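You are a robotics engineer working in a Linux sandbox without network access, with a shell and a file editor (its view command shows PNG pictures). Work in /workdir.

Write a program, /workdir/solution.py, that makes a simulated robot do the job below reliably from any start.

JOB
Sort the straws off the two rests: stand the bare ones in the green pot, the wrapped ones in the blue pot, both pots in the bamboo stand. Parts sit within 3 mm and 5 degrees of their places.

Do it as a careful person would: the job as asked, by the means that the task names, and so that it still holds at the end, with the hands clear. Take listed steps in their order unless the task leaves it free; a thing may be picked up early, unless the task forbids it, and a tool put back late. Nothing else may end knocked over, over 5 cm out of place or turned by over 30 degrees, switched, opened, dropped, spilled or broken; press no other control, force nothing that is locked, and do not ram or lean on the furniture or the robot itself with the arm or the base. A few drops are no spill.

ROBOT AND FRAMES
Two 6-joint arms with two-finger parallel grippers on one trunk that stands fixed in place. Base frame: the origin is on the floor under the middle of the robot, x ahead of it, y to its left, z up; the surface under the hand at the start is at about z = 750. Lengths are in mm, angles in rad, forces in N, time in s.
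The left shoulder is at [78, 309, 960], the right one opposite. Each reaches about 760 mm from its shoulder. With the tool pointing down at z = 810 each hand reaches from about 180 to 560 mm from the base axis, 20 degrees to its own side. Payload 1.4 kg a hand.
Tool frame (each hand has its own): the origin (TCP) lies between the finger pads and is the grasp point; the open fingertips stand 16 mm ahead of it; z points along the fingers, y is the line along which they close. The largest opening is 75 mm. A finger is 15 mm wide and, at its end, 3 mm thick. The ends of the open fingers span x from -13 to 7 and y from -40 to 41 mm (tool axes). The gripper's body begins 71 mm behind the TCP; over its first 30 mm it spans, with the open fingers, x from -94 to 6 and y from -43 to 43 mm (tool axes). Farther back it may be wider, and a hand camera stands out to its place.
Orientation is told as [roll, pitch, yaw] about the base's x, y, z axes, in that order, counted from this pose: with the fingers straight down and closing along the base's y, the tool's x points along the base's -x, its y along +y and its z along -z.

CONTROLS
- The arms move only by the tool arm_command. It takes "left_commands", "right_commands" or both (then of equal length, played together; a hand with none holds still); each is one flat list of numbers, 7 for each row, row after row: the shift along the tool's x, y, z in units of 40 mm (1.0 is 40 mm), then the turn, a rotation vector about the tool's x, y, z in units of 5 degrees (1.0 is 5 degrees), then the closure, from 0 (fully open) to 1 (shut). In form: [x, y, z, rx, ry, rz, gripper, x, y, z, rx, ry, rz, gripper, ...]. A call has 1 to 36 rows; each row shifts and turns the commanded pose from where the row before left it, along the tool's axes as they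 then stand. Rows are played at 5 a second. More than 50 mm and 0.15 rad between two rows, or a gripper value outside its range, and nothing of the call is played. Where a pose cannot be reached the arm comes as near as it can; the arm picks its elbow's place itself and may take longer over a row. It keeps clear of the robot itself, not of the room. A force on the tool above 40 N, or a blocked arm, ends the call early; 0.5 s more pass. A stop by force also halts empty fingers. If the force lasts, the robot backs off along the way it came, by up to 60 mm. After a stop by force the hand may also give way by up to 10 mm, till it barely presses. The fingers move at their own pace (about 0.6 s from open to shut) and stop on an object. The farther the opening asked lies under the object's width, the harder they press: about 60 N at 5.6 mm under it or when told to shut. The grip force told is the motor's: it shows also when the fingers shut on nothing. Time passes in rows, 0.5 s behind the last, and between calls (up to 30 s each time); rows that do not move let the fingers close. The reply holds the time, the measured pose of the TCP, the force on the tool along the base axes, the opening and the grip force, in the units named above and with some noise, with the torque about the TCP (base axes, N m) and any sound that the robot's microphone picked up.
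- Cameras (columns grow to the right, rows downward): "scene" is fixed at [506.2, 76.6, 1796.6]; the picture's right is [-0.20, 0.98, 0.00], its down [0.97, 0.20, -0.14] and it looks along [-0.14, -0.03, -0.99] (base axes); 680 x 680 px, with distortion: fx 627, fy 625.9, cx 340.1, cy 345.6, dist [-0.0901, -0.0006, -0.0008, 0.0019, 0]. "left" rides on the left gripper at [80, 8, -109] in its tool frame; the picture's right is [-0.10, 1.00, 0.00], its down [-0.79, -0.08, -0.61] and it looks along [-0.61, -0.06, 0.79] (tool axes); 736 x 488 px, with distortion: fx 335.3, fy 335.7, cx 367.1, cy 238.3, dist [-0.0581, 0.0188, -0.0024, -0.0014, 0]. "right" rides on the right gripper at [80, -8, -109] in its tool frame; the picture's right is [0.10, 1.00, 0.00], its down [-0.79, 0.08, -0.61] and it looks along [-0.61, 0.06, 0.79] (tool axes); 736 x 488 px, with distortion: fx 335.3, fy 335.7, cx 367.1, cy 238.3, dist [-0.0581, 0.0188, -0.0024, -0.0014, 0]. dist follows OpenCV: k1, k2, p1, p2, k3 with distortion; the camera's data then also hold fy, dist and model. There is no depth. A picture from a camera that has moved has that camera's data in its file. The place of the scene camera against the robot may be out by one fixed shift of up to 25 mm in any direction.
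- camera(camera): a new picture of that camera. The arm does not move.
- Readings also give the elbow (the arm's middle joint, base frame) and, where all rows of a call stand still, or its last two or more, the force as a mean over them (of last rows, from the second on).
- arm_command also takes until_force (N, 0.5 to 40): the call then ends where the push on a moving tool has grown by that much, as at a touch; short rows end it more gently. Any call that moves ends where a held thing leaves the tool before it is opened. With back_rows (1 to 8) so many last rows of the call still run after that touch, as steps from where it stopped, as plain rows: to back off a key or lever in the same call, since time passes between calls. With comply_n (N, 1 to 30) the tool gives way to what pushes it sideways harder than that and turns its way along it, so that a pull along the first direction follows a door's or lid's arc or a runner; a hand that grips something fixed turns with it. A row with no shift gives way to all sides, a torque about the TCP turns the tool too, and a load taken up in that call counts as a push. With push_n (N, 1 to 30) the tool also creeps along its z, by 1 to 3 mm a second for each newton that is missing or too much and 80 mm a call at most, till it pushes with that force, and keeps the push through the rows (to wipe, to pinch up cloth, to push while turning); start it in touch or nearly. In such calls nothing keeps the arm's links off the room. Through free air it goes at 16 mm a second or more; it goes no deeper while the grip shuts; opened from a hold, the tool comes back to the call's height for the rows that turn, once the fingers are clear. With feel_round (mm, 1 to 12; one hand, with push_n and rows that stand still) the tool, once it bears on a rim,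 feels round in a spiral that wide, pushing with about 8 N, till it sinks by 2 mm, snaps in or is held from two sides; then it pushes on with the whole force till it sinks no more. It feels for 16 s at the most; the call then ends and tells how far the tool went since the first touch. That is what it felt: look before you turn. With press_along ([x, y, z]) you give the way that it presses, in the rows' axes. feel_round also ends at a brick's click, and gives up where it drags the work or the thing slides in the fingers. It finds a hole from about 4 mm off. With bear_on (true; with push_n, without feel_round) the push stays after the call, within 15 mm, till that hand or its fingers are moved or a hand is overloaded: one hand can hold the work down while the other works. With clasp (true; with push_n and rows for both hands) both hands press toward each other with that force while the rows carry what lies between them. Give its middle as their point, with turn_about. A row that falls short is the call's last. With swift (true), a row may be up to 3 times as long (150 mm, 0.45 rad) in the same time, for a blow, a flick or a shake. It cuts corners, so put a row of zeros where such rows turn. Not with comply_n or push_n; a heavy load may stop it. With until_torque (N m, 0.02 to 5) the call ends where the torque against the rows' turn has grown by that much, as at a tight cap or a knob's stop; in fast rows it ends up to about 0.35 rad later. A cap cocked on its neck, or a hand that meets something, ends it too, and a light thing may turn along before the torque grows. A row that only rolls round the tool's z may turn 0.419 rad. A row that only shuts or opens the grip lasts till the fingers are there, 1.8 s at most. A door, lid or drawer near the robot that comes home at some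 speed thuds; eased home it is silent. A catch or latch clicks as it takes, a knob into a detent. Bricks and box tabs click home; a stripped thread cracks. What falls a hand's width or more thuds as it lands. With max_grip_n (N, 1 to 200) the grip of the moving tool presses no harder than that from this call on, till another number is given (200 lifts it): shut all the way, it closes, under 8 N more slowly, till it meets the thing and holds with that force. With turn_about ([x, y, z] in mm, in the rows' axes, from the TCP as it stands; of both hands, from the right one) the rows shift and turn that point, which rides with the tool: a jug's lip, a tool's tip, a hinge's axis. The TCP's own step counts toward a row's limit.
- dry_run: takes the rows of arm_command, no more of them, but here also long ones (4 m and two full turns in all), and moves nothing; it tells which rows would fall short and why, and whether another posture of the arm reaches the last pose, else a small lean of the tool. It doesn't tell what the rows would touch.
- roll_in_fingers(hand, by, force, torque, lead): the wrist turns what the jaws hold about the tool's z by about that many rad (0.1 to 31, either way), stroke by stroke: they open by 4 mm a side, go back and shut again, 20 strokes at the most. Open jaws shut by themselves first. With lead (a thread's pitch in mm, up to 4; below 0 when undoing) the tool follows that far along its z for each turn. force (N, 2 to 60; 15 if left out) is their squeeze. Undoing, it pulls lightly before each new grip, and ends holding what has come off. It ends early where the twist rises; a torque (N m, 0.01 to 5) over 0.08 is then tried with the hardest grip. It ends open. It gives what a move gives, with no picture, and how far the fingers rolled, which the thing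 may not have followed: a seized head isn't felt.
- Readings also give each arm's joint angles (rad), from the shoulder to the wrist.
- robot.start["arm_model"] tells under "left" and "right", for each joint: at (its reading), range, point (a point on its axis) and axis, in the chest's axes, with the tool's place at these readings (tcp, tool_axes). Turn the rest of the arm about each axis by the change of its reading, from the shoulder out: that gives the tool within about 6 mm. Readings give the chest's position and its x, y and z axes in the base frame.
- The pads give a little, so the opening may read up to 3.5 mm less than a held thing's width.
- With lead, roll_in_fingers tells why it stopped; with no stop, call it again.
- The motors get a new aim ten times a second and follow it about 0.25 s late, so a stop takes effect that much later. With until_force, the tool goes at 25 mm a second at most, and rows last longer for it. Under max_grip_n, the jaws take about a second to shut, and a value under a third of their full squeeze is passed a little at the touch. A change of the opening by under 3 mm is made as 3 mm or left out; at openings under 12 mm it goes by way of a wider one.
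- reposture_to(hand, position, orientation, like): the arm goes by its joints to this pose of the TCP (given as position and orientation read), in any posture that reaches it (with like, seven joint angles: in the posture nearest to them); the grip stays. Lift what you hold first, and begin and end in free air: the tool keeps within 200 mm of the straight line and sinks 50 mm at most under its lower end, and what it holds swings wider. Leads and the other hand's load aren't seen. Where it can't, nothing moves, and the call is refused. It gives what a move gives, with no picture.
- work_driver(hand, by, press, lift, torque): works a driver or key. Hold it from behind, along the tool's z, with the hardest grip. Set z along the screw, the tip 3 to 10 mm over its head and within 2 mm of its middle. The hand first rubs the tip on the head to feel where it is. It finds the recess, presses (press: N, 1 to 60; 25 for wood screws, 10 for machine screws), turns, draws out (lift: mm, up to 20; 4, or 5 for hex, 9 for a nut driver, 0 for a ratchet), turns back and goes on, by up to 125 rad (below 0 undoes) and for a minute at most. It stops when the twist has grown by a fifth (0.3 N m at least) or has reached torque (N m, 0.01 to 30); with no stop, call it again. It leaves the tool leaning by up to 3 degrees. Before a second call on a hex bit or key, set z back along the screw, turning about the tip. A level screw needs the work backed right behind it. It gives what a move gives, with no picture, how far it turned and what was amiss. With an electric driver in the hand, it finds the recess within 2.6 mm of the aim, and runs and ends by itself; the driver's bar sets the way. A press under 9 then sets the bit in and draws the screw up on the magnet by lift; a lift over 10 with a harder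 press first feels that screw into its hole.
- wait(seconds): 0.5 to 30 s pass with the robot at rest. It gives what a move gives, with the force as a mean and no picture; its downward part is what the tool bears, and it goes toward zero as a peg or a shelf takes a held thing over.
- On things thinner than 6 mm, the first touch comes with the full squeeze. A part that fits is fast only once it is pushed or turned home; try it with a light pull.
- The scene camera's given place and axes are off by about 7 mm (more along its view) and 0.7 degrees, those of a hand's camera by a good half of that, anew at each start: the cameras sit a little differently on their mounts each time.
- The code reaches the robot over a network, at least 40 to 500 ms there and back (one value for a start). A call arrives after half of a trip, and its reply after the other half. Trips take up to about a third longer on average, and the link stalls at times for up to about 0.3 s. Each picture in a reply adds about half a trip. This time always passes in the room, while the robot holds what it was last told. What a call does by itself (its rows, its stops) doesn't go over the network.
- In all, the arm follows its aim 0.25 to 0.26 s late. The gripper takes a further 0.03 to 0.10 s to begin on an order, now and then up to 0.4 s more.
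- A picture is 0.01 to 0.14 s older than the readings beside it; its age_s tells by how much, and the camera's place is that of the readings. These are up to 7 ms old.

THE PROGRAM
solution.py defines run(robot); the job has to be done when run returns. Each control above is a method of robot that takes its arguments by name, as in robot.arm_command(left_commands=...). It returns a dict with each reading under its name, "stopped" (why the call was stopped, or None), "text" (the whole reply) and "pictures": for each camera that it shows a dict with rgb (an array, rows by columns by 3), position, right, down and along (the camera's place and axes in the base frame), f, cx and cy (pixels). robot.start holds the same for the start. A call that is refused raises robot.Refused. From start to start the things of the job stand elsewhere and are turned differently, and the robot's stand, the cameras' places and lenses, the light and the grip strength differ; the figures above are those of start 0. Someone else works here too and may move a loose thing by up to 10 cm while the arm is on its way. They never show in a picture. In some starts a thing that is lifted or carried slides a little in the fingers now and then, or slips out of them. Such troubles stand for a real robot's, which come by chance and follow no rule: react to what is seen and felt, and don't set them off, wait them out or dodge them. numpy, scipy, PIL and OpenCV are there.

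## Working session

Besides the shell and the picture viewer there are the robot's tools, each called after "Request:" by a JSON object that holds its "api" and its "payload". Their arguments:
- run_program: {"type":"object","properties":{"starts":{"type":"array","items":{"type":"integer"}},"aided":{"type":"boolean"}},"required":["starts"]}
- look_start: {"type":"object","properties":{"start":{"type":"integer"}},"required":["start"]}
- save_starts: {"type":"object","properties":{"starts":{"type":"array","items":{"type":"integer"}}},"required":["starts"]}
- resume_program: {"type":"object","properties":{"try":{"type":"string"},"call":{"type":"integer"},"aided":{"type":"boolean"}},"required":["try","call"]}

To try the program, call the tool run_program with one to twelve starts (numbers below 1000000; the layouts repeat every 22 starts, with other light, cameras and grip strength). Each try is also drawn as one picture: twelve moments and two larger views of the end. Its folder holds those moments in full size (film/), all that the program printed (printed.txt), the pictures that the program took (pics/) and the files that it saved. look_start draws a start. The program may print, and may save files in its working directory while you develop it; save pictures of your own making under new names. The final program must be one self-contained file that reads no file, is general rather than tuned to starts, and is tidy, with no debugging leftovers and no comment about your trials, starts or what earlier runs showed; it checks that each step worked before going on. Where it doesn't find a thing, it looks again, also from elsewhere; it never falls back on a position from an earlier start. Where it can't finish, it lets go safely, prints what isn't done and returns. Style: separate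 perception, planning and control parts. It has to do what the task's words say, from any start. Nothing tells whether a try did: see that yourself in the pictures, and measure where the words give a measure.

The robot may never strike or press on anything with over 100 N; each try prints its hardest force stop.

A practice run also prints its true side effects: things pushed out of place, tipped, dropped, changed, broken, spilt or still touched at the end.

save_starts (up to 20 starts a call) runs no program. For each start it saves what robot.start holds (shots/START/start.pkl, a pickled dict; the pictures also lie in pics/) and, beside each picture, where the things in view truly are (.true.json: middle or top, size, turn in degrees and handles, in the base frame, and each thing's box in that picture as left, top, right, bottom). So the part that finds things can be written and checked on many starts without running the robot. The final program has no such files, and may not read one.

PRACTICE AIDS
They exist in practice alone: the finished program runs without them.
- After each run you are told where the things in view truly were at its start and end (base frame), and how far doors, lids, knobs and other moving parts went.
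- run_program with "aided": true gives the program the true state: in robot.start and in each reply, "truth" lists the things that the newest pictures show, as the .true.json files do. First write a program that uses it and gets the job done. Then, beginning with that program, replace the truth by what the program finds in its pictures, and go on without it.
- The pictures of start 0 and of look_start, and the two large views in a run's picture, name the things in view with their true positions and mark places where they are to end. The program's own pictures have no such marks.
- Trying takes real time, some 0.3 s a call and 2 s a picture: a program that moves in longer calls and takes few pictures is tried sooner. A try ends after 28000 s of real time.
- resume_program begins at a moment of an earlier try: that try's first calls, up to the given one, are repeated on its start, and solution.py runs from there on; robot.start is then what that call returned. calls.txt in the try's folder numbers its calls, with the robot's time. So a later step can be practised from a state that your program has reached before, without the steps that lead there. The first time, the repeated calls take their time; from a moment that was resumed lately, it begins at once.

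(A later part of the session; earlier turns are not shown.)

```bash
cd /workdir/dev; cat src/1_geometry.py src/2_models.py src/4_planning.py
```

```text
"""Sort straws into two pots and stand the pots in the bamboo stand.

The parts of the file, in order: geometry, models of the things, perception,
planning, control and the task. Lengths are in mm and angles in rad.
"""
import collections
import contextlib
import functools
import itertools

import cv2
import numpy as np
from scipy.ndimage import gaussian_filter1d, map_coordinates, maximum_filter1d
from scipy.spatial import ConvexHull
from scipy.spatial.transform import Rotation

# ============================================================================
# Geometry: poses, convex shapes and the arms' kinematics
# ============================================================================

TABLE = 750.0
DEG = np.pi / 180
UP = np.array([0.0, 0.0, 1.0])
HANDS = ("left", "right")
SIDE = {"left": 1, "right": -1}
TOOL_DOWN = np.diag([-1.0, 1.0, -1.0, 1.0])
FULL_OPENING = 75.0
JOINT_LOW = np.array([-2.583, -1.536, 0.52, -1.536, 0.035, -2.059])  # the elbow stays a little bent
JOINT_HIGH = np.array([3.019, 2.059, 3.054, 1.536, 3.107, 2.059])


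def unit(vector):
    return vector / (np.linalg.norm(vector, axis=-1, keepdims=True) + 1e-12)


def shift(x=0.0, y=0.0, z=0.0):
    pose = np.eye(4)
    pose[:3, 3] = x, y, z
    return pose


def turn(axis, angle):
    i, j = {"x": (1, 2), "y": (2, 0), "z": (0, 1)}[axis]
    pose = np.eye(4)
    pose[i, i] = pose[j, j] = np.cos(angle)
    pose[j, i] = np.sin(angle)
    pose[i, j] = -pose[j, i]
    return pose


def inverse(pose):
    result = np.eye(4)
    result[:3, :3] = pose[:3, :3].T
    result[:3, 3] = -pose[:3, :3].T @ pose[:3, 3]
    return result


def apply(pose, points):
    return np.asarray(points, float) @ pose[:3, :3].T + pose[:3, 3]


def from_twist(twist):
    """The pose given by a rotation vector and a shift."""
    pose = shift(*twist[3:])
    pose[:3, :3] = Rotation.from_rotvec(twist[:3]).as_matrix()
    return pose


def to_twist(pose):
    return np.r_[Rotation.from_matrix(pose[:3, :3]).as_rotvec(), pose[:3, 3]]


def from_axes(axes, origin):
    pose = shift(*origin)
    pose[:3, :3] = Rotation.from_matrix(np.transpose(axes)).as_matrix()
    return pose


def between(first, second, share):
    return first @ from_twist(to_twist(inverse(first) @ second) * share)


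def tool_pose(point, heading, pitch):
    """Fingers down at pitch 0, level along the heading at a quarter turn."""
    return shift(*point) @ turn("z", heading) @ turn("y", -pitch) @ TOOL_DOWN


def bearing(vector):
    return np.arctan2(vector[1], vector[0])


def box(xs, ys, zs):
    return np.array(list(itertools.product(xs, ys, zs)), float)


def ring(radius, height, angles):
    return np.stack([radius * np.cos(angles), radius * np.sin(angles), np.full(len(angles), height)], 1)


def rings(*levels):
    """Corners of a round shape about z, from (radius, height) pairs."""
    return np.vstack([ring(radius, height, np.arange(16) * np.pi / 8) for radius, height in levels])


class Convex:
    """A convex solid, kept as its corners and its bounding planes."""

    def __init__(self, corners):
        self.corners = np.asarray(corners, float)
        self.planes = np.unique(ConvexHull(self.corners).equations.round(5), axis=0)

    def heights(self, points):
        return points @ self.planes[:, :3].T + self.planes[:, 3]

    def distance(self, points):
        """Never more than the true distance; negative inside."""
        return self.heights(points).max(-1)

    def blocks(self, points, eye, margin):
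        """Which lines of sight from the eye to the points cross the solid, grown by the margin."""
        start = self.heights(eye) - margin
        slope = self.heights(points) - margin - start
        crossing = -start / np.where(abs(slope) < 1e-9, 1e-9, slope)
        enter = np.where(slope < 0, crossing, 0).max(-1)
        leave = np.where(slope >= 0, crossing, 1).min(-1)
        return np.maximum(enter, 0) < np.minimum(leave, 1)


# What the readings miss, with its spread: joint offsets, place and tilt of the arm's base,
# sag of three joints, link lengths, and a remainder at the tool that changes with the posture.
OFFSET, BASE, SAG, LINK, REMAINDER = slice(0, 6), slice(6, 11), slice(11, 14), slice(14, 17), slice(17, 23)
ERROR_SPREAD = np.r_[np.array([0.5, 1.5, 3.5, 2.0, 1.2, 2.5]) * DEG, 12, 5, 5, 0.3 * DEG, 0.7 * DEG,
                     np.array([0.7, 0.7, 0.5]) * DEG, 1.5, 1.5, 1.5, np.full(3, 0.15 * DEG), np.full(3, 0.6)]
NO_ERROR = np.zeros(len(ERROR_SPREAD))


def arm_base(side):
    return np.array([60.0, 300.0 * side, 960.0])


def arm_frames(side, joints, error=NO_ERROR):
    """Frames of the shoulder, the elbow, the wrist and the tool."""
    levers = np.sin(np.cumsum(joints[1:4]))
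    q = joints + error[OFFSET]
    q[1:4] += error[SAG] * levers
    base, link = error[BASE], error[LINK]
    shoulder = (shift(*(arm_base(side) + base[:3])) @ turn("x", base[3]) @ turn("y", base[4])
                @ turn("z", -side * q[0]) @ shift(20) @ turn("y", q[1]))
    elbow = shoulder @ shift(z=264 + link[0]) @ turn("y", q[2] - np.pi / 2)
    wrist = elbow @ shift(245 + link[1], 0, 60) @ turn("y", q[3] - np.pi / 2)
    tool = (wrist @ shift(z=-74) @ turn("x", side * (q[4] - np.pi / 2)) @ turn("z", side * q[5])
            @ shift(-44, 0, link[2] - 166.3) @ TOOL_DOWN)
    if error[REMAINDER].any():
        tool = tool @ from_twist(error[REMAINDER])
    return shoulder, elbow, wrist, tool


def ideal_joints(side, pose):
    """Joint angles of an arm without errors for a tool pose, or None beyond its reach."""
    centre = apply(pose, [-44, 0, -166.3]) - arm_base(side)
    azimuth = bearing(centre)
    wrist = turn("z", -azimuth) @ pose @ TOOL_DOWN
    pitch = np.arctan2(wrist[0, 2], wrist[2, 2])
    out = np.hypot(centre[0], centre[1]) - 20 + 74 * np.sin(pitch)
    rise = centre[2] + 74 * np.cos(pitch)
    upper, fore, span = 264.0, np.hypot(245, 60), np.hypot(out, rise)
    if not 50 < span < upper + fore:
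        return None
    shoulder = np.arctan2(out, rise) - np.arccos((upper ** 2 + span ** 2 - fore ** 2) / (2 * upper * span))
    elbow = np.arccos((span ** 2 - upper ** 2 - fore ** 2) / (2 * upper * fore)) + np.arctan2(60, 245)
    return np.array([-side * azimuth, shoulder, elbow, pitch + np.pi - shoulder - elbow,
                     np.pi / 2 - side * np.arcsin(np.clip(wrist[1, 2], -1, 1)),
                     side * np.arctan2(wrist[1, 0], wrist[1, 1])])


def solve_joints(side, pose, error, margin=0.06):
    """Joint readings at which the tool truly has the pose, or None outside the joints' range."""
    aim = shift(*-error[BASE][:3]) @ pose
    for _ in range(3):
        joints = ideal_joints(side, aim)
        if joints is None:
            return None
        joints = joints - error[OFFSET]
        aim = pose @ inverse(arm_frames(side, joints, error)[3]) @ aim
    inside = (joints > JOINT_LOW + margin).all() and (joints < JOINT_HIGH - margin).all()
    return joints if inside else None


# ============================================================================
# Models of the things: their solids, and the edges that they show in a picture
# ============================================================================

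GREY, WHITE, GREEN, BLUE, EITHER = range(5)  # picture channels for edges; in the last, either side may be the brighter


def edge_rows(points, tangents, brighter, channel):
    """One row for each edge point: place, direction, way to the brighter side, channel."""
    columns = [np.broadcast_to(column, points.shape) for column in (points, tangents, brighter)]
    return np.hstack(columns + [np.full((len(points), 1), channel)])


def line_edge(start, end, count, brighter, channel=GREY):
    start, end = np.array(start, float), np.array(end, float)
    points = start + (np.arange(count)[:, None] + 0.5) / count * (end - start)
    return edge_rows(points, unit(end - start), np.array(brighter, float), channel)


def arc_edge(centre, radius, angles, outward, upward, channel=GREY):
    out = ring(1.0, 0.0, angles)
    return edge_rows(centre + radius * out, np.cross(UP, out), outward * out + upward * UP, channel)


class Body:
    """Something rigid whose pose in its parent's frame is estimated."""

    size = 6
    parts = ()
    slack = 0.1  # how much thicker or thinner than its model it may look
    SURE = 0.85  # the share of its edges that the scene camera finds as long as it has not moved
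    NEAR_MISSES = ()  # shifts along its x at which many of its edges would seem to fit as well

    def __init__(self, name, state, parent=None):
        self.name, self.state, self.parent = name, state, parent

    @property
    def pose(self):
        return self.state if self.parent is None else self.parent.pose @ self.state

    @property
    def place(self):
        return self.pose[:3, 3]

    @property
    def axis(self):
        return self.pose[:3, 2]

    def lineage(self):
        return [self] + ([] if self.parent is None else self.parent.lineage())

    def moved(self, state, step):
        pose = shift(*(state[:3, 3] + step[3:]))
        pose[:3, :3] = Rotation.from_rotvec(step[:3]).as_matrix() @ state[:3, :3]
        return pose

    def motion(self):
        """The body's turn and shift, along the world's axes, for a unit step of each of its unknowns."""
        return np.eye(6) if self.parent is None else np.kron(np.eye(2), self.parent.pose[:3, :3])

    def edges(self, eye):
        return np.zeros((0, 10))

    def distance(self, points):
        local = apply(inverse(self.pose), points)
        return np.min([part.distance(local) for part in self.parts], axis=0)


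class Stand(Body):
    """The bamboo block; x runs along it."""

    HALF_LENGTH, HALF_WIDTH, HEIGHT = 124.9, 51.8, 30.0
    HOLE_OFFSET, HOLE_RADIUS, HOLE_FLOOR = 62.4, 32.4, 8.0
    PATTERN_HEIGHT, PATTERN_TURNS = HEIGHT, np.arange(0, 180, 4) * DEG
    parts = (Convex(box((-HALF_LENGTH, HALF_LENGTH), (-HALF_WIDTH, HALF_WIDTH), (0, HEIGHT))),)

    def holes(self):
        """Middles of the two holes' floors, from right to left."""
        holes = apply(self.pose, [[way * self.HOLE_OFFSET, 0, self.HOLE_FLOOR] for way in (-1, 1)])
        return holes[np.argsort(holes[:, 1])]

    def edges(self, eye):
        x, y, z = self.HALF_LENGTH, self.HALF_WIDTH, self.HEIGHT
        rows = []
        for way in (-1, 1):
            rows += [line_edge([5 - x, way * y, z], [x - 5, way * y, z], 24, [0, -way, 0]),
                     line_edge([way * x, 5 - y, z], [way * x, y - 5, z], 12, [-way, 0, 0]),
                     arc_edge([way * self.HOLE_OFFSET, 0, z], self.HOLE_RADIUS, np.arange(24) * np.pi / 12, 1, 0)]
        return np.vstack(rows)

    @classmethod
    def pattern(cls, x, y):
        """Brightness from above, and where it counts."""
        outside = np.maximum(abs(x) - cls.HALF_LENGTH, abs(y) - cls.HALF_WIDTH)
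        hole = np.hypot(abs(x) - cls.HOLE_OFFSET, y) < cls.HOLE_RADIUS
        return (outside < 0) * (1 - 0.45 * hole), outside < 14


class Rest(Body):
    """A plate with two notched ribs; the straws lie along its y."""

    HALF_X, HALF_Y, PLATE = 94.9, 84.9, 5.7
    RIB_OFFSET, RIB_HALF, RIB_TOP = 65.0, 3.9, 22.0
    NOTCHES, STRAW_HEIGHT = 31.0 * (np.arange(6) - 2.5), 21.8
    PATTERN_HEIGHT, PATTERN_TURNS = 10.0, np.arange(0, 180, 4) * DEG
    NEAR_MISSES = (16, -16, 31, -31, 8, -8, 23, -23)
    parts = (Convex(box((-HALF_X, HALF_X), (-HALF_Y, HALF_Y), (0, PLATE))),
             Convex(box((-HALF_X, HALF_X), (RIB_OFFSET - RIB_HALF, RIB_OFFSET + RIB_HALF), (0, RIB_TOP))),
             Convex(box((-HALF_X, HALF_X), (-RIB_OFFSET - RIB_HALF, RIB_HALF - RIB_OFFSET), (0, RIB_TOP))))

    def notch_pose(self, notch, drawn=0.0):
        """The pose in the rest of a straw that lies in that notch, shifted along itself."""
        return shift(notch, drawn, self.STRAW_HEIGHT) @ turn("x", np.pi / 2)

    def edges(self, eye):
        x, y, z = self.HALF_X, self.HALF_Y, self.PLATE
        rows = []
        for way in (-1, 1):
            if way * eye[0] < x:
                rows.append(line_edge([way * x, -50, z], [way * x, 50, z], 10, [-way, 0, 0]))
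            if way * eye[1] < y + 0.3 * eye[2]:
                rows.append(line_edge([8 - x, way * y, z], [x - 8, way * y, z], 22, [0, -way, 0]))
            for tooth, flank in itertools.product(self.NOTCHES[1:] - 15.5, (-1, 1)):
                rib = way * self.RIB_OFFSET + flank * self.RIB_HALF
                rows.append(line_edge([tooth - 7, rib, self.RIB_TOP], [tooth + 7, rib, self.RIB_TOP], 2, [0, -flank, 0]))
        points = np.vstack(rows)
        shaded = self.parts[1].blocks(points[:, :3], eye, 1.5) | self.parts[2].blocks(points[:, :3], eye, 1.5)
        return points[~shaded | (points[:, 2] > z)]

    @classmethod
    def pattern(cls, x, y):
        outside = np.maximum(abs(x) - cls.HALF_X, abs(y) - cls.HALF_Y)
        notch = abs(x[..., None] - cls.NOTCHES).min(-1) < 8
        rib = abs(abs(y) - cls.RIB_OFFSET) < cls.RIB_HALF
        return (outside < 0) * (1 + 0.4 * rib), (outside < 14) & ~notch


class Pot(Body):
    """A tapered paper pot; its origin is the middle of its foot."""

    FOOT_RADIUS, TOP_RADIUS, RIM_RADIUS, HEIGHT, FLOOR = 28.06, 40.2, 41.2, 148.4, 4.0
    BAND, SURE = (9.4, 135.7), 0.6
    PATTERN_HEIGHT, PATTERN_TURNS = HEIGHT, (0.0,)
    parts = (Convex(rings((FOOT_RADIUS, 0), (RIM_RADIUS, HEIGHT))),)

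    def __init__(self, name, state, parent=None):
        super().__init__(name, state, parent)
        self.colour, self.straws = None, []
        self.tried, self.sets = False, 0
        self.squeeze = 1.0  # how far a grip flattens it along its y

    @property
    def slack(self):
        return 0.3 if self.parent is None else 1.5

    @classmethod
    def radius(cls, height):
        return cls.FOOT_RADIUS + (cls.TOP_RADIUS - cls.FOOT_RADIUS) * height / cls.HEIGHT

    def edges(self, eye):
        scale = np.array([1, self.squeeze, 1])
        eye = eye / scale
        facing, ratio = bearing(eye), self.radius(eye[2]) / np.hypot(eye[0], eye[1])
        rows = [np.zeros((0, 10))]
        if self.colour is not None and ratio < 0.7:
            half, count = np.arccos(ratio), min(int(18 * np.hypot(*unit(eye)[:2])), 14)
            for out in ring(1.0, 0.0, facing + np.array([-half, half])):
                low, high = (out * self.radius(z) + z * UP for z in (15, 128))
                rows.append(line_edge(low, high, count, -out, self.colour))
            angles = facing + np.linspace(-0.7, 0.7, 10) * half
            for height, upward in zip(self.BAND, (1, -1)):
                if abs(eye[2] - height) < 2 * np.hypot(eye[0], eye[1]):
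                    rows.append(arc_edge(height * UP, self.radius(height), angles, 0, upward, self.colour))
        if eye[2] > self.HEIGHT + 30:
            angles = facing + np.pi + np.linspace(-1, 1, 32) * (1.3 if eye[2] < 600 else 3.04)
            rows.append(arc_edge(self.HEIGHT * UP, self.RIM_RADIUS, angles, -1, 0, WHITE))
        return np.vstack(rows) * np.r_[scale, np.ones(7)]
< truncated lines 366-718 >
...G, ignore=[straw])
    options = [(0.8 * abs(lean - 2) + abs(stub - 23), way, stub, lean * DEG) for way in (1, -1)
               for stub in (14, 18, 22, 27, 32, 42, 48, 56, 64, 80) for lean in range(-10, 40, 5)]
    for _, way, stub, lean in sorted(options):
        axis = way * straw.axis
        centred = tool_pose(straw.place + (straw.half - stub) * axis, bearing(axis), lean + np.arcsin(axis[2]))
        if not room.reaches(centred, spare):
            continue
        lying_low = centred[2, 3] < TABLE + 14
        for depth in (8.0, 11.0, 13.0, 14.5) if lying_low else (5.0, 8.0):
            pose = centred @ shift(1, 0, -depth)
            if room.admits([pose], -1.5 if lying_low else 3) and room.admits(
                    [above(pose, 12), above(pose, 30), above(pose, 60), straw_view(pose)], 3):
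                yield pose
                break


def footward(held):
    """For a straw with that pose in the tool: the way to its foot, and the tool's pitch at which it lies level."""
    down = held[:3, 2] * np.sign(held[0, 2])
    return down, np.arctan2(-down[2], down[0])


class Insertion:
    """The way of a held straw into a pot: from clear above it, through the mouth, down to the release."""

    def __init__(self, straw, held, sheaf, slant, heading, drop):
        (tilt, short), (down, lean) = slant, footward(held)
        pose = tool_pose(np.zeros(3), heading, np.pi / 2 + lean - tilt * DEG)
        axis, foot = -pose[:3, :3] @ down, apply(pose, held[:3, 3] + straw.half * down)
        passage = sheaf.place + Pot.HEIGHT * UP - ring(short, 0.0, [heading])[0]
        self.descent = [shift(*(passage + axis * z / axis[2] - foot)) @ pose
                        for z in np.linspace(12, Pot.FLOOR + drop - Pot.HEIGHT, 6)]
        self.mouth, self.release, self.drop = self.descent[0], self.descent[-1], drop
        self.clear = raised(self.mouth, sheaf.top - Pot.HEIGHT)
        self.away = raised(backed_off(self.release, 65), 25) @ turn("y", 10 * DEG)


def plan_insertion(world, hand, straw, held, pot, spare):
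    """The way into the pot that lets a straw with that pose in the tool fall the least, or None."""
    room, sheaf = Room(world, hand, STRAW_OPENING, ignore=[straw, pot]), Sheaf(pot, straw)
    heading, margin = bearing(outward(hand, pot.place)), 3 + spare / 5

    def spares_pot(way):
        return all(min(pot.distance(points).min(), sheaf.distance(points).min()) >= margin
                   for points in (apply(pose, room.points) for pose in way.descent[::-1]))

    options = []
    for rank, slant in enumerate(SLANTS):
        drop = next((drop for drop in range(38, int(112 - spare), 6)
                     if spares_pot(Insertion(straw, held, sheaf, slant, heading, drop))), None)
        if drop is not None:
            options += [(5 * rank + 0.3 * abs(swing) + 0.5 * drop, slant, heading + swing * DEG, drop)
                        for swing in range(-45, 46, 15)]
    for _, *choice in sorted(options):
        way = Insertion(straw, held, sheaf, *choice)
        if room.reaches(way.clear, spare) and room.admits([way.release, way.mouth, way.clear, way.away], margin + 4):
            return way
    return None


def nearest_first(hands, point):
    return sorted(hands, key=lambda hand: stretch(hand, point))


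def plan_direct(world, straw, pot, hands, spare):
    """A move that stands the straw in the pot: the first gentle one, else the gentlest of the first few; or None."""
    moves = []
    for hand in nearest_first(hands, straw.place):
        for grasp in straw_grasps(world, hand, straw, spare / 2):
            held = inverse(grasp) @ straw.pose
            way = plan_insertion(world, hand, straw, held, pot, spare)
            if way is not None:
                # A way that a slight turn of the straw in the fingers would spoil counts as a long fall.
                frail = plan_insertion(world, hand, straw, turn("y", 4 * DEG) @ held, pot, 0) is None
                moves.append(StrawMove(straw, hand, grasp, way.release, way.drop + 30 * frail, None))
                if moves[-1].drop <= EASY_DROP or len(moves) == 5:
                    return min(moves, key=lambda move: move.drop)
    return min(moves, key=lambda move: move.drop, default=None)


@contextlib.contextmanager
def supposing(thing, pose):
    """Plan for a while as if the thing had that pose."""
    state, parent = thing.state, thing.parent
    thing.state, thing.parent = pose, None
    try:
        yield
    finally:
        thing.state, thing.parent = state, parent


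def berths(world, hand, straw, drawn=1.0):
    """Free notches for the straw, as (rest, pose), with the straw drawn toward the arm; the nearest first."""
    options = []
    for rest in world.all(Rest):
        slide = drawn * np.sign(apply(inverse(rest.pose), arm_base(hand.side))[1]) * (straw.half - rest.RIB_OFFSET - 6)
        options += [(rest, rest.pose @ rest.notch_pose(notch, slide))
                    for notch in rest.NOTCHES if world.in_notch(rest, notch) in (None, straw)]
    return sorted(options, key=lambda option: stretch(hand, option[1][:3, 3]))


def resting_places(world, hand, straw):
    """Every place where a held straw could be put down: the notches, then free spots of the table."""
    for drawn in (1.0, 0.5, 0.0, -0.5):
        yield from berths(world, hand, straw, drawn)
    room, near = Room(world, hand, STRAW_OPENING), world.all(Stand)[0].place[0] + 40
    spots = box(np.arange(near, near + 250, 40), np.arange(-480, 481, 40), (TABLE + 17,))
    for spot in sorted(spots, key=lambda spot: stretch(hand, spot)):
        pose = shift(*spot) @ turn("z", bearing(outward(hand, spot))) @ turn("y", np.pi / 2)
        if room.gap_of(load_cloud(straw, pose)) > 16:
            yield None, pose


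def laying(room, held, target, margin):
    """The tool's pose at which a straw with that pose in the tool lies just over the target, or None."""
    for way, height in itertools.product((1, -1), (1, 2.5, 4)):
        pose = tool_pose(np.zeros(3), bearing(way * target[:3, 2]), footward(held)[1])
        pose = shift(*(target[:3, 3] + height * UP - apply(pose, held[:3, 3]))) @ pose
        if room.admits([pose, above(pose, 12), above(pose, 30), above(pose, 60)], margin):
            return pose
    return None


def plan_straw(world, straw, pot, hands, spare):
    """The direct move of a straw or, if it would then fall far, a move to a better notch first; or None."""
    best = plan_direct(world, straw, pot, hands, spare)
    for hand in nearest_first(hands, straw.place):
        if best is not None and (best.drop <= EASY_DROP or straw.tries > 2):
            break
        room = Room(world, hand, STRAW_OPENING, ignore=[straw])
        grasps = list(itertools.islice(straw_grasps(world, hand, straw, spare / 2), 40))
        for rest, pose in berths(world, hand, straw)[:6] if grasps else []:
            if np.linalg.norm(pose[:3, 3] - straw.place) < 8:
                continue
            with supposing(straw, pose):
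                then = plan_direct(world, straw, pot, [hand], spare + 4)
            if then is not None and (best is None or then.drop < best.drop - 15):
                goals = ((grasp, laying(room, inverse(grasp) @ straw.pose, pose, 4)) for grasp in grasps)
                best = next((StrawMove(straw, hand, grasp, goal, then.drop, (rest, pose))
                             for grasp, goal in goals if goal is not None), best)
    return best


def choose_straw(world, straws, pot, busy):
    """The next move: strays that lie on top first, then the easy straws of the hand that is at work; or None."""
    hands = list(world.hands.values())

    def order(straw):
        hand = nearest_first(hands, straw.place)[0]
        layer = 1 if straw.parent is not None else 0 if straw.place[2] > TABLE + 12 else 2
        return straw.tries > 1, layer, hand is not busy, stretch(hand, straw.place)

    straws = sorted(straws, key=order)
    fresh = itertools.takewhile(lambda straw: straw.parent is not None and straw.tries <= 1, straws)
    direct = (plan_direct(world, straw, pot, hands, 10) for straw in fresh)
    easy = (move for move in direct if move is not None and move.drop <= EASY_DROP)
    others = (plan_straw(world, straw, pot, hands, 10) for straw in straws)
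    return next((move for move in itertools.chain(easy, others) if move is not None), None)


def pot_grip(pitch):
    """The pose of a pot in a tool that holds it from the side; higher up if the camera would come too near the table."""
    return inverse(tool_pose([-8, 0, POT_GRIP_HEIGHT + 2 * max(pitch / DEG - 78, 0)], 0, pitch))


def pot_hold(held, place, heading, tip=0.0):
    """The tool's pose at which a pot with that pose in the tool stands at the place, upright or tipped forward."""
    grip = inverse(held)
    return shift(*place) @ turn("z", heading) @ turn("y", tip) @ turn("z", -bearing(grip[:3, 2])) @ grip


def pot_approach(hold):
    """The poses by which the open hand comes to a pot; it leaves by the first two."""
    return [raised(backed_off(hold, POT_STANDOFF + 20), 90), raised(backed_off(hold, POT_STANDOFF), 40),
            backed_off(hold, POT_STANDOFF)]


def pot_setting(room, held, place, heading):
    """The hold that sets a pot down. If it has slid so that the hand would come too low, it is tipped a little."""
    holds = [pot_hold(held, place, heading, tip * DEG) for tip in range(9)]
    return next((hold for margin in (3, 1) for hold in holds
                 if room.admits([between(hold, pot_approach(hold)[1], share) for share in (0, 0.2, 0.5)], margin)), holds[0])


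def pot_holds(world, hand, pot, held, place, margin):
    """Holds of the pot at a place that have a free way in and out, as (cost, pose), the freest first."""
    room = Room(world, hand, FULL_OPENING, ignore=[pot])
    options = []
    for swing in range(-64, 65, 8):
        heading = bearing(outward(hand, place)) + swing * DEG
        hold = pot_setting(room, held, place, heading) if pot.parent is hand else pot_hold(held, place, heading)
        poses = [hold, raised(hold, TABLE + POT_LIFT - place[2]), backed_off(hold, POT_STANDOFF / 2)] + pot_approach(hold)
        if room.reaches(hold, margin / 2) and room.admits(poses, margin):
            gap = min(room.gap(room.joints(pose)) for pose in poses)
            options.append((0.08 * abs(swing) - min(gap, 16), hold))
    return sorted(options, key=lambda option: option[0])


def plan_carry(world, hand, pot, held, start, place, margin):
    """The way of a lifted pot to above the place, as (cost, route, hold at the place), or None."""
    room = Room(world, hand, 2 * Pot.radius(POT_GRIP_HEIGHT), load_cloud(pot, held), ignore=[pot])
    for cost, hold in pot_holds(world, hand, pot, held, place, margin)[:3]:
        route = room.level_route(start, raised(hold, TABLE + POT_LIFT - place[2]), margin)
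        if route is not None:
            return cost + len(route) + 0.05 * (max(pose[2, 3] for pose in route) - start[2, 3]), route, hold
    return None


def plan_pot(world, pot, places):
    """The best way to bring the pot to the first of the places that it can go to, or None."""
    picks = []
    for hand, pitch in itertools.product(world.hands.values(), (70, 67, 64, 60, 56, 74, 78, 82)):
        held = pot_grip(pitch * DEG)
        picks += [(cost + 1.2 * abs(69 - pitch) + 0.04 * stretch(hand, pot.place), hand, held, hold)
                  for cost, hold in pot_holds(world, hand, pot, held, pot.place, 5)[:1]]
    for place in places:
        options = []
        for cost, hand, held, hold in sorted(picks, key=lambda pick: pick[0]):
            carry = plan_carry(world, hand, pot, held, raised(hold, TABLE + POT_LIFT - pot.place[2]), place, 5)
            if carry is not None:
                options.append(PotMove(cost + carry[0], pot, place, hand, hold, carry[2]))
            if len(options) == 4:
                break
        if options:
            return min(options, key=lambda move: move.cost)
    return None


def filling_places(world, pot):
    """Other free places on the table within easy reach of both arms and out of the hands' way, with their costs."""
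    stand = world.all(Stand)[0]
    places = box(np.arange(stand.place[0], 730, 12), np.arange(-240, 241, 12), (TABLE,))
    farthest = np.max([stretch(hand, places) for hand in world.hands.values()], axis=0)
    gaps = [thing.distance(places + 3 * UP) - Pot.RIM_RADIUS for thing in world.all((Stand, Rest))]
    gaps += [np.linalg.norm((places - other.place)[:, :2], axis=1) - 108 for other in world.all(Pot) if other is not pot]
    gaps += [straw.distance(places + 22 * UP) - 95 for straw in world.all(Straw) if not isinstance(straw.parent, Hand)]
    gap, way = np.min(gaps, axis=0), np.linalg.norm(places - pot.place, axis=1)
    costs = 0.5 * way + np.maximum(farthest - 680, 0) - 3 * np.minimum(gap, 50)
    free = (farthest < EASY_STRETCH - 20) & (gap > 12) & (way > 25)
    return list(zip(costs[free], places[free]))


def staging_places(world, pot, others=()):
    """Some well spaced filling places; first the cheap ones that leave a cheap one for each of the other pots."""
    options, places = [], []
    for cost, place in filling_places(world, pot):
        with supposing(pot, shift(*place)):
            later = [filling_places(world, other) for other in others if other is not pot]
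        if all(later):
            options.append((cost + sum(min(cost for cost, _ in choice) for choice in later), place))
    for _, place in sorted(options, key=lambda option: option[0]):
        if all(np.linalg.norm(place - other) > 36 for other in places):
            places.append(place)
    return places[:14]


def plan_staging(world, pots):
    """A move of one of the pots to a filling place, or None."""
    moves = (plan_pot(world, pot, staging_places(world, pot, pots)) for pot in pots)
    return next((move for move in moves if move is not None), None)


def plan_making_way(world, pots, plan, later=()):
    """A move of one of the pots after which the plan can be made and the later pots have room, or None."""
    for pot in pots:
        for place in staging_places(world, pot, later):
            with supposing(pot, shift(*place)):
                helps = plan() is not None
            move = plan_pot(world, pot, [place]) if helps else None
            if move is not None:
                return move
    return None


def plan_seating(world, places):
    """The move of that pot to its place which best leaves a way for the other, or None."""
    options = []
    for pot, place in places.items():
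        move = plan_pot(world, pot, [place])
        if move is not None:
            with supposing(pot, shift(*place)):
                later = [plan_pot(world, other, [places[other]]) for other in places if other is not pot]
            options.append((move.cost + sum(1000 if after is None else after.cost for after in later), move))
    return min(options, key=lambda option: option[0], default=(0, None))[1]
```

```bash
cd /workdir/dev; sed -n 175,287p src/2_models.py
```

```text
            angles = facing + np.pi + np.linspace(-1, 1, 32) * (1.3 if eye[2] < 600 else 3.04)
            rows.append(arc_edge(self.HEIGHT * UP, self.RIM_RADIUS, angles, -1, 0, WHITE))
        return np.vstack(rows) * np.r_[scale, np.ones(7)]

    @classmethod
    def pattern(cls, x, y):
        outside = np.hypot(x, y) - cls.RIM_RADIUS
        return (outside < 0) * (1 + 0.5 * (outside > -5)), (outside < 12) & (outside > -18)


class Sheaf(Body):
    """The room that straws standing in a pot may take up above its rim."""

    def __init__(self, pot, *newcomers):
        super().__init__("sheaf", pot.pose)
        self.top = pot.FLOOR + max(2 * straw.half for straw in [*pot.straws, *newcomers])
        radius = pot.RIM_RADIUS + 0.36 * (self.top - pot.HEIGHT)
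        self.parts = (Convex(rings((pot.RIM_RADIUS, pot.HEIGHT), (radius, self.top - 12), (radius - 8, self.top))),)


class Straw(Body):
    """A bare (black) or wrapped (white) straw along its own z."""

    def __init__(self, wrapped, state, parent=None):
        super().__init__("wrapped straw" if wrapped else "bare straw", state, parent)
        self.wrapped, self.tries = wrapped, 0
        # It is brighter or darker than its ground, and can be told from it at some least contrast.
        self.sign, self.channel, self.contrast = (1, WHITE, 25) if wrapped else (-1, GREY, 8)
        self.radius, self.half, self.slack = (3.9, 110.0, 0.6) if wrapped else (3.4, 100.0, 0.3)
        self.parts = (Convex(rings((self.radius, -self.half), (self.radius, self.half))),)

    def ends(self):
        return apply(self.pose, [-self.half * UP, self.half * UP])

    def beside(self, points, lengths=1.0):
        """Which points lie on the straw or in its shadow, if it were that many times as long."""
        local = apply(inverse(self.pose), points)
        return (np.hypot(local[..., 0], local[..., 1]) < 15) & (abs(local[..., 2]) < lengths * self.half)

    def edges(self, eye):
        across = unit(np.cross(UP, eye))
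        reach = 56 if isinstance(self.parent, Rest) and not self.wrapped else self.half - 14
        count = int(reach / np.clip(np.linalg.norm(eye) / 80, 3, 5))
        channel = EITHER if self.wrapped and isinstance(self.parent, Hand) else self.channel  # white is dark against lamps
        return np.vstack([line_edge(out * self.radius - reach * UP, out * self.radius + reach * UP,
                                    count, -self.sign * out, channel) for out in (across, -across)])


class Fingers(Body):
    """The outline of the fully open fingers, from which a hand camera's mount is measured."""

    # Stretches of one finger's outline (x, y beyond its pad, z), points on each, way to the background.
    OUTLINE = (((5.4, -0.2, 14.7), (5.8, 2.7, 15.4), 2, (0, 0, 1)),
               ((5.8, 2.7, 15.4), (5.9, 7.6, -12.0), 8, (0, 1, 0)),
               ((5.9, 7.6, -12.0), (6.0, 22.1, -46.9), 12, (0, 1, 0)),
               ((1.0, 0.1, 15.2), (-5.4, 0.1, 14.8), 2, (0, -1, 0)),
               ((-5.4, 0.1, 14.8), (-19.4, 0.2, -0.7), 8, (0, -1, 0)),
               ((-19.4, 0.2, -0.7), (-49.2, 2.4, -32.6), 8, (0, -1, 0)))

    def edges(self, eye):
        pad = np.array([0, FULL_OPENING / 2, 0])
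        return np.vstack([line_edge((pad + start) * mirror, (pad + end) * mirror, count, mirror * way)
                          for start, end, count, way in self.OUTLINE
                          for mirror in np.array([[1, 1, 1], [1, -1, 1]])])


class Hand(Body):
    """A gripper on its arm; the unknowns are the errors of the arm's readings."""

    size = len(ERROR_SPREAD)
    # One finger in two convex pieces (x, y beyond its pad, z).
    FINGER = (np.vstack([box((6.5, -8), (0, 3), (16,)), box((6.5, -31), (0, 8), (-12,))]),
              np.vstack([box((6.5, -31), (0, 8), (-12,)), box((6.5, -52), (0, 17), (-33,)),
                         box((6.5, -92), (0, 26), (-54, -66))]))
    BODY = Convex(box((8, -96), (-52, 52), (-55, -82)))
    MOTORS = Convex(box((-12, -76), (-32, 32), (-82, -200)))
    LENS = Convex(apply(shift(80, 0, -109) @ turn("y", -37.6 * DEG), box((-12, 12), (-21, 21), (-22, 1))))
    STALK = Convex(box((-12, 80), (-12, 12), (-124, -112)))
    UPPER_ARM = Convex(box((-40, 40), (-45, 45), (-30, 300)))
    FOREARM = Convex(box((-35, 285), (-45, 45), (-35, 100)))
    WRIST = Convex(box((-45, 45), (-45, 45), (-110, 35)))
    WRIST_MOTOR = Convex(box((30, 92), (-31, 31), (-105, -43)))

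    def __init__(self, name):
        super().__init__(name, NO_ERROR)
        self.side, self.joints, self.opening, self.grip = SIDE[name], None, FULL_OPENING, 0.0

    @property
    def pose(self):
        return arm_frames(self.side, self.joints, self.state)[3]

    @property
    def parts(self):
        return self.fingers(self.opening) + [self.BODY, self.MOTORS, self.LENS, self.STALK]

    @classmethod
    def fingers(cls, opening):
        return [Convex((piece + [0, opening / 2, 0]) * [1, way, 1]) for piece in cls.FINGER for way in (1, -1)]

    def links(self, joints):
        """The arm's links, each as a pose and a solid."""
        shoulder, elbow, wrist, _ = arm_frames(self.side, joints, self.state)
        return [(shoulder, self.UPPER_ARM), (elbow, self.FOREARM), (wrist, self.WRIST), (wrist, self.WRIST_MOTOR)]

    def moved(self, state, step):
        return state + step

    def motion(self):
        pose, steps = self.pose, np.diag(ERROR_SPREAD * 1e-3)
        twists = [to_twist(inverse(pose) @ arm_frames(self.side, self.joints, self.state + step)[3]) for step in steps]
        return np.kron(np.eye(2), pose[:3, :3]) @ np.transpose(twists) / np.diag(steps)
```

```bash
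cd /workdir/dev; sed -n 1,245p src/4_planning.py
```

```text
# ============================================================================
# Planning: clearance, routes, viewpoints, grasps and releases
# ============================================================================

STRAW_OPENING = 27.0
PLAIN_LEAN = 12 * DEG  # the pitch of the fingers in an easy grasp of a lying straw
# Ways to lead a straw into a pot: its tilt away from the hand (degrees), and how far short of the middle it passes the rim.
SLANTS = ((6, -5), (0, 0), (12, -10), (0, 9), (-4, 18))
EASY_DROP = 70  # how far a straw may fall in its pot before a gentler way is sought
EASY_STRETCH = 750  # how far from an arm's base a pot can be filled with ease
POT_GRIP_HEIGHT = 86.0
POT_STANDOFF = 58.0  # how far behind its grasp the open hand comes down beside a pot
POT_LIFT = Stand.HEIGHT + 15
SHOVE = 100.0  # how far someone else may move a pot
ROBOT_BODY = (Convex(box((-100, 180), (-420, 420), (780, 900))),
              Convex(box((10, 115), (245, 355), (880, 1020))), Convex(box((10, 115), (-355, -245), (880, 1020))))
NO_LOAD = np.zeros((0, 3))
StrawMove = collections.namedtuple("StrawMove", "straw hand grasp goal drop berth")
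PotMove = collections.namedtuple("PotMove", "cost pot place hand hold goal")


def cloud(solid, spacing):
    """Points spread over a convex solid."""
    first, second = np.triu_indices(len(solid.corners), 1)
    shares = np.linspace(0, 1, 25)[:, None, None]
    points = (solid.corners[first] * shares + solid.corners[second] * (1 - shares)).reshape(-1, 3)
    points = np.vstack([solid.corners, points[solid.distance(points) > -1]])
    kept = np.unique((points / spacing).round(), axis=0, return_index=True)[1]
    return np.vstack([solid.corners, points[kept]])


@functools.lru_cache(maxsize=None)
def hand_cloud(opening):
    return np.vstack([cloud(part, 6) for part in Hand.fingers(opening)]
                     + [cloud(part, 16) for part in (Hand.BODY, Hand.MOTORS, Hand.LENS, Hand.STALK)])


@functools.lru_cache(maxsize=None)
def link_cloud(solid):
    return cloud(solid, 45 if solid is Hand.FOREARM else 24)


def load_cloud(thing, held):
    """Points of a straw or a pot that has that pose in the tool."""
    if isinstance(thing, Straw):
        return apply(held, np.linspace(-thing.half - 4, thing.half + 4, 20)[:, None] * UP)
    return apply(held, rings(*[(Pot.radius(z), z) for z in np.linspace(0, Pot.HEIGHT, 8)]))


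def arm_points(hand, joints):
    """A few points along the forearm and the hand, to keep the two arms apart."""
    _, elbow, wrist, tool = arm_frames(hand.side, joints, hand.state)
    return np.vstack([np.linspace(elbow[:3, 3], wrist[:3, 3], 3), apply(tool, [[-44, 0, -150], [-30, 0, -60], [0, 0, 0]])])


def outward(hand, point):
    """The level direction from the arm's base to a point."""
    return unit((point - arm_base(hand.side)) * [1, 1, 0])


def stretch(hand, point):
    """The level distance from the arm's base."""
    return np.linalg.norm((point - arm_base(hand.side) - hand.state[BASE][:3])[..., :2], axis=-1)


def raised(pose, height):
    return shift(z=height) @ pose


def backed_off(pose, distance):
    """The pose drawn back on the level, against the way that the fingers point."""
    return shift(*(-distance * unit(pose[:3, 2] * [1, 1, 0]))) @ pose


def along(stops, step):
    """The postures that follow the first stop, on straight ways through the others."""
    return [joints for first, second in zip(stops, stops[1:])
            for joints in np.linspace(first, second, 2 + int(abs(second - first).max() / step))[1:]]


class Room:
    """What one arm has to keep clear of: the things, the robot's body and the other arm in the given postures."""

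    def __init__(self, world, hand, opening, load=NO_LOAD, ignore=(), other_postures=()):
        self.hand = hand
        self.points = np.vstack([hand_cloud(round(opening)), load])
        things = [thing for thing in world.things() if not isinstance(thing.parent, Hand) and thing not in ignore]
        things += [Sheaf(pot) for pot in things if isinstance(pot, Pot) and pot.straws]
        self.tall = [(thing.place, thing.top if isinstance(thing, Sheaf) else thing.HEIGHT)
                     for thing in things if isinstance(thing, (Pot, Sheaf))]
        self.solids = [self._entry(thing.pose, part) for thing in things for part in thing.parts]
        self.solids += [self._entry(np.eye(4), part) for part in ROBOT_BODY]
        self.other_arm = [arm_points(world.other(hand), joints) for joints in other_postures]

    @staticmethod
    def _entry(pose, part):
        corners = apply(pose, part.corners)
        return inverse(pose), part, corners.min(0) - 60, corners.max(0) + 60

    def gap_of(self, points):
        """The least distance of the points from the table and the solids, up to 60 mm."""
        gap = min(60.0, points[:, 2].min() - TABLE)
        points = points[points[:, 2] < TABLE + 330]
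        for back, part, low, high in self.solids:
            near = points[((points > low) & (points < high)).all(1)]
            if len(near):
                gap = min(gap, part.distance(apply(back, near)).min())
        return gap

    def _surface(self, joints):
        tool = arm_frames(self.hand.side, joints, self.hand.state)[3]
        links = [apply(pose, link_cloud(solid)) for pose, solid in self.hand.links(joints)[1:]]
        return np.vstack([apply(tool, self.points)] + links)

    def gap(self, joints):
        apart = [np.linalg.norm(arm_points(self.hand, joints)[:, None] - points, axis=-1).min() - 190
                 for points in self.other_arm]
        return min([self.gap_of(self._surface(joints))] + apart)

    def risk(self, joints):
        """From 0 to 1, how likely the arm would touch a pot that is no longer where it was seen."""
        points = self._surface(joints)
        nearest = min((np.linalg.norm((points[points[:, 2] < place[2] + height + 7] - place)[:, :2], axis=1).min(initial=1e3)
                       for place, height in self.tall), default=1e3)
        return np.clip(1 - (nearest - Pot.RIM_RADIUS - 10) / SHOVE, 0, 1)

    def joints(self, pose):
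        return solve_joints(self.hand.side, pose, self.hand.state)

    def reaches(self, pose, spare):
        """Whether the arm would still reach the pose if it lay that much farther out."""
        return self.joints(shift(*(spare * outward(self.hand, pose[:3, 3]))) @ pose) is not None

    def admits(self, poses, margin):
        """Whether the arm reaches all the poses and keeps the margin at each."""
        postures = []
        for pose in poses:
            postures.append(self.joints(pose))
            if postures[-1] is None:
                return False
        return all(self.gap(joints) >= margin for joints in postures)

    def route(self, goal):
        """Postures that lead from the present one to the goal, above the pots if that can be; or None.

        Near a tight end the margin tapers off.
        """
        start = self.hand.joints
        ends = [(joints, self.gap(joints) - 3) for joints in (start, goal)]
        for margin, taper in ((22, 20), (14, 10), (7, 0)):
            for vias in itertools.chain(self._arches(start, goal), self._zigzags(start, goal)):
                if all(self.gap(joints) >= min([margin] + [gap + taper * abs(joints - end).max() for end, gap in ends])
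                       for joints in along([start, *vias, goal], 0.04)):
                    return [*vias, goal]
        return None

    def _exposure(self, stops):
        """The cost of a way: its length, its stay among the pots, and above all how far it pushes in among them."""
        risks = np.array([self.risk(joints) for joints in [stops[0]] + along(stops, 0.06)])
        return np.sum(0.02 + 0.15 * risks[1:] + 2 * np.diff(risks).clip(0))

    def _lifts(self, joints):
        """Ways up from a posture, each a list of one posture; first those that get above the pots at the least risk."""
        pose = arm_frames(self.hand.side, joints, self.hand.state)[3]
        tops = [self.joints(shift(*(rise * UP - back * outward(self.hand, pose[:3, 3]))) @ pose)
                for rise, back in itertools.product((50, 110, 190, 280), (0, 25, 50, 120))]
        tops += [joints - [0, swing, 0, 0, 0, 0] for swing in (0.12, 0.24, 0.36)]  # the whole arm, from its shoulder
        safe = max([TABLE] + [place[2] + height + 20 for place, height in self.tall])
        return sorted(([top] for top in tops if top is not None), key=lambda lift: (
            self._exposure([*lift, joints]) + 3 * self.risk(*lift) + max(safe - self._surface(*lift)[:, 2].min(), 0) / 100))

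    def _arches(self, start, goal):
        """Ways up, across and down; the least risky first."""
        if not any(self.risk(joints) for joints in along([start, goal], 0.06)):
            yield []
        ups, downs = self._lifts(start), self._lifts(goal)
        arches = [up + down for up, down in itertools.product([[]] + ups[:5], [[]] + downs[:5])]
        yield from sorted(arches, key=lambda vias: self._exposure([start, *vias, goal]))
        for up, down in itertools.zip_longest(ups, downs, fillvalue=[]):
            yield from (up, down, up + down)

    def _zigzags(self, start, goal):
        ends = [arm_frames(self.hand.side, joints, self.hand.state)[3] for joints in (start, goal)]
        random = np.random.default_rng(0)
        for count in [1] * 120 + [2] * 200:
            vias = [self.joints(shift(*random.normal([-40, 0, 100], 90)) @ between(*ends, share))
                    for share in np.sort(random.uniform(size=count))]
            if all(joints is not None for joints in vias):
                yield vias

    def legs(self, route):
        """The route in parts, with a break before each short stretch on which the risk grows."""
        leg, previous, steps = [], self.hand.joints, np.inf
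        for stop in route:
            for count, joints in enumerate(along([previous, stop], 0.04)):
                if steps >= 4 and self.risk(joints) > self.risk(previous) + 0.02:
                    yield leg + [previous] if count else leg
                    leg, steps = [], 0
                previous, steps = joints, steps + 1
            leg.append(stop)
        yield leg

    def level_route(self, start, goal, margin=7.0):
        """Poses that lead a load from the start to the goal in straight lines, as low as can be, or None."""
        across = unit(np.cross(UP, goal[:3, 3] - start[:3, 3]))
        for rise, aside in itertools.product((0, 50, 130, 230), (0, 30, -30, 60, -60, 100, -100, 140, -140)):
            first, last = raised(start, rise), raised(goal, rise)
            stops = [start, first, shift(*(aside * across)) @ between(first, last, 0.5), last, goal]
            poses = [between(a, b, share) for a, b in zip(stops, stops[1:])
                     for share in np.linspace(0, 1, 2 + int(np.linalg.norm(b[:3, 3] - a[:3, 3]) / 12))[1:]]
            if self.admits(poses, margin):
                return [pose for pose, needed in zip(stops[1:], (rise, aside, rise, True)) if needed]
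        return None


def parking(hand):
    """The posture in which an arm is out of the way and out of the scene camera's view of the things."""
    return ideal_joints(hand.side, tool_pose([250, hand.side * 560, 1020], hand.side * 55 * DEG, 10 * DEG))


def viewpoints(room, camera, target, pitches, distances, swings=(0, 20, -20, 40, -40)):
    """Postures in which the hand's camera shows the target between the fingers, the preferred first."""
    heading = bearing(outward(room.hand, target))
    for swing, distance, pitch in itertools.product(swings, distances, pitches):
        pose = tool_pose(target, heading - room.hand.side * swing * DEG, pitch * DEG)
        pose = pose @ shift(*-(camera.state[:3, 3] + distance * np.array([-np.sin(21 * DEG), 0, np.cos(21 * DEG)])))
        if room.admits([pose], 35):
            yield room.joints(pose)


def above(grasp, height):
    """A pose on the way to a straw: straight down at the last, before that along the leaning fingers."""
    return raised(backed_off(grasp, max(height - 12, 0) * max(-grasp[2, 0], 0) / abs(grasp[2, 2])), height)


def straw_view(grasp):
    """From here the hand's camera shows the straw that it is about to grasp."""
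    return raised(grasp @ shift(35), 65)


def straw_grasps(world, hand, straw, spare):
    """Grasps near the end of a lying straw that will be its top, the preferred first."""
    room = Room(world, hand, STRAW_OPENING, ignore=[straw])
    options = [(0.8 * abs(lean - 2) + abs(stub - 23), way, stub, lean * DEG) for way in (1, -1)
               for stub in (14, 18, 22, 27, 32, 42, 48, 56, 64, 80) for lean in range(-10, 40, 5)]
```

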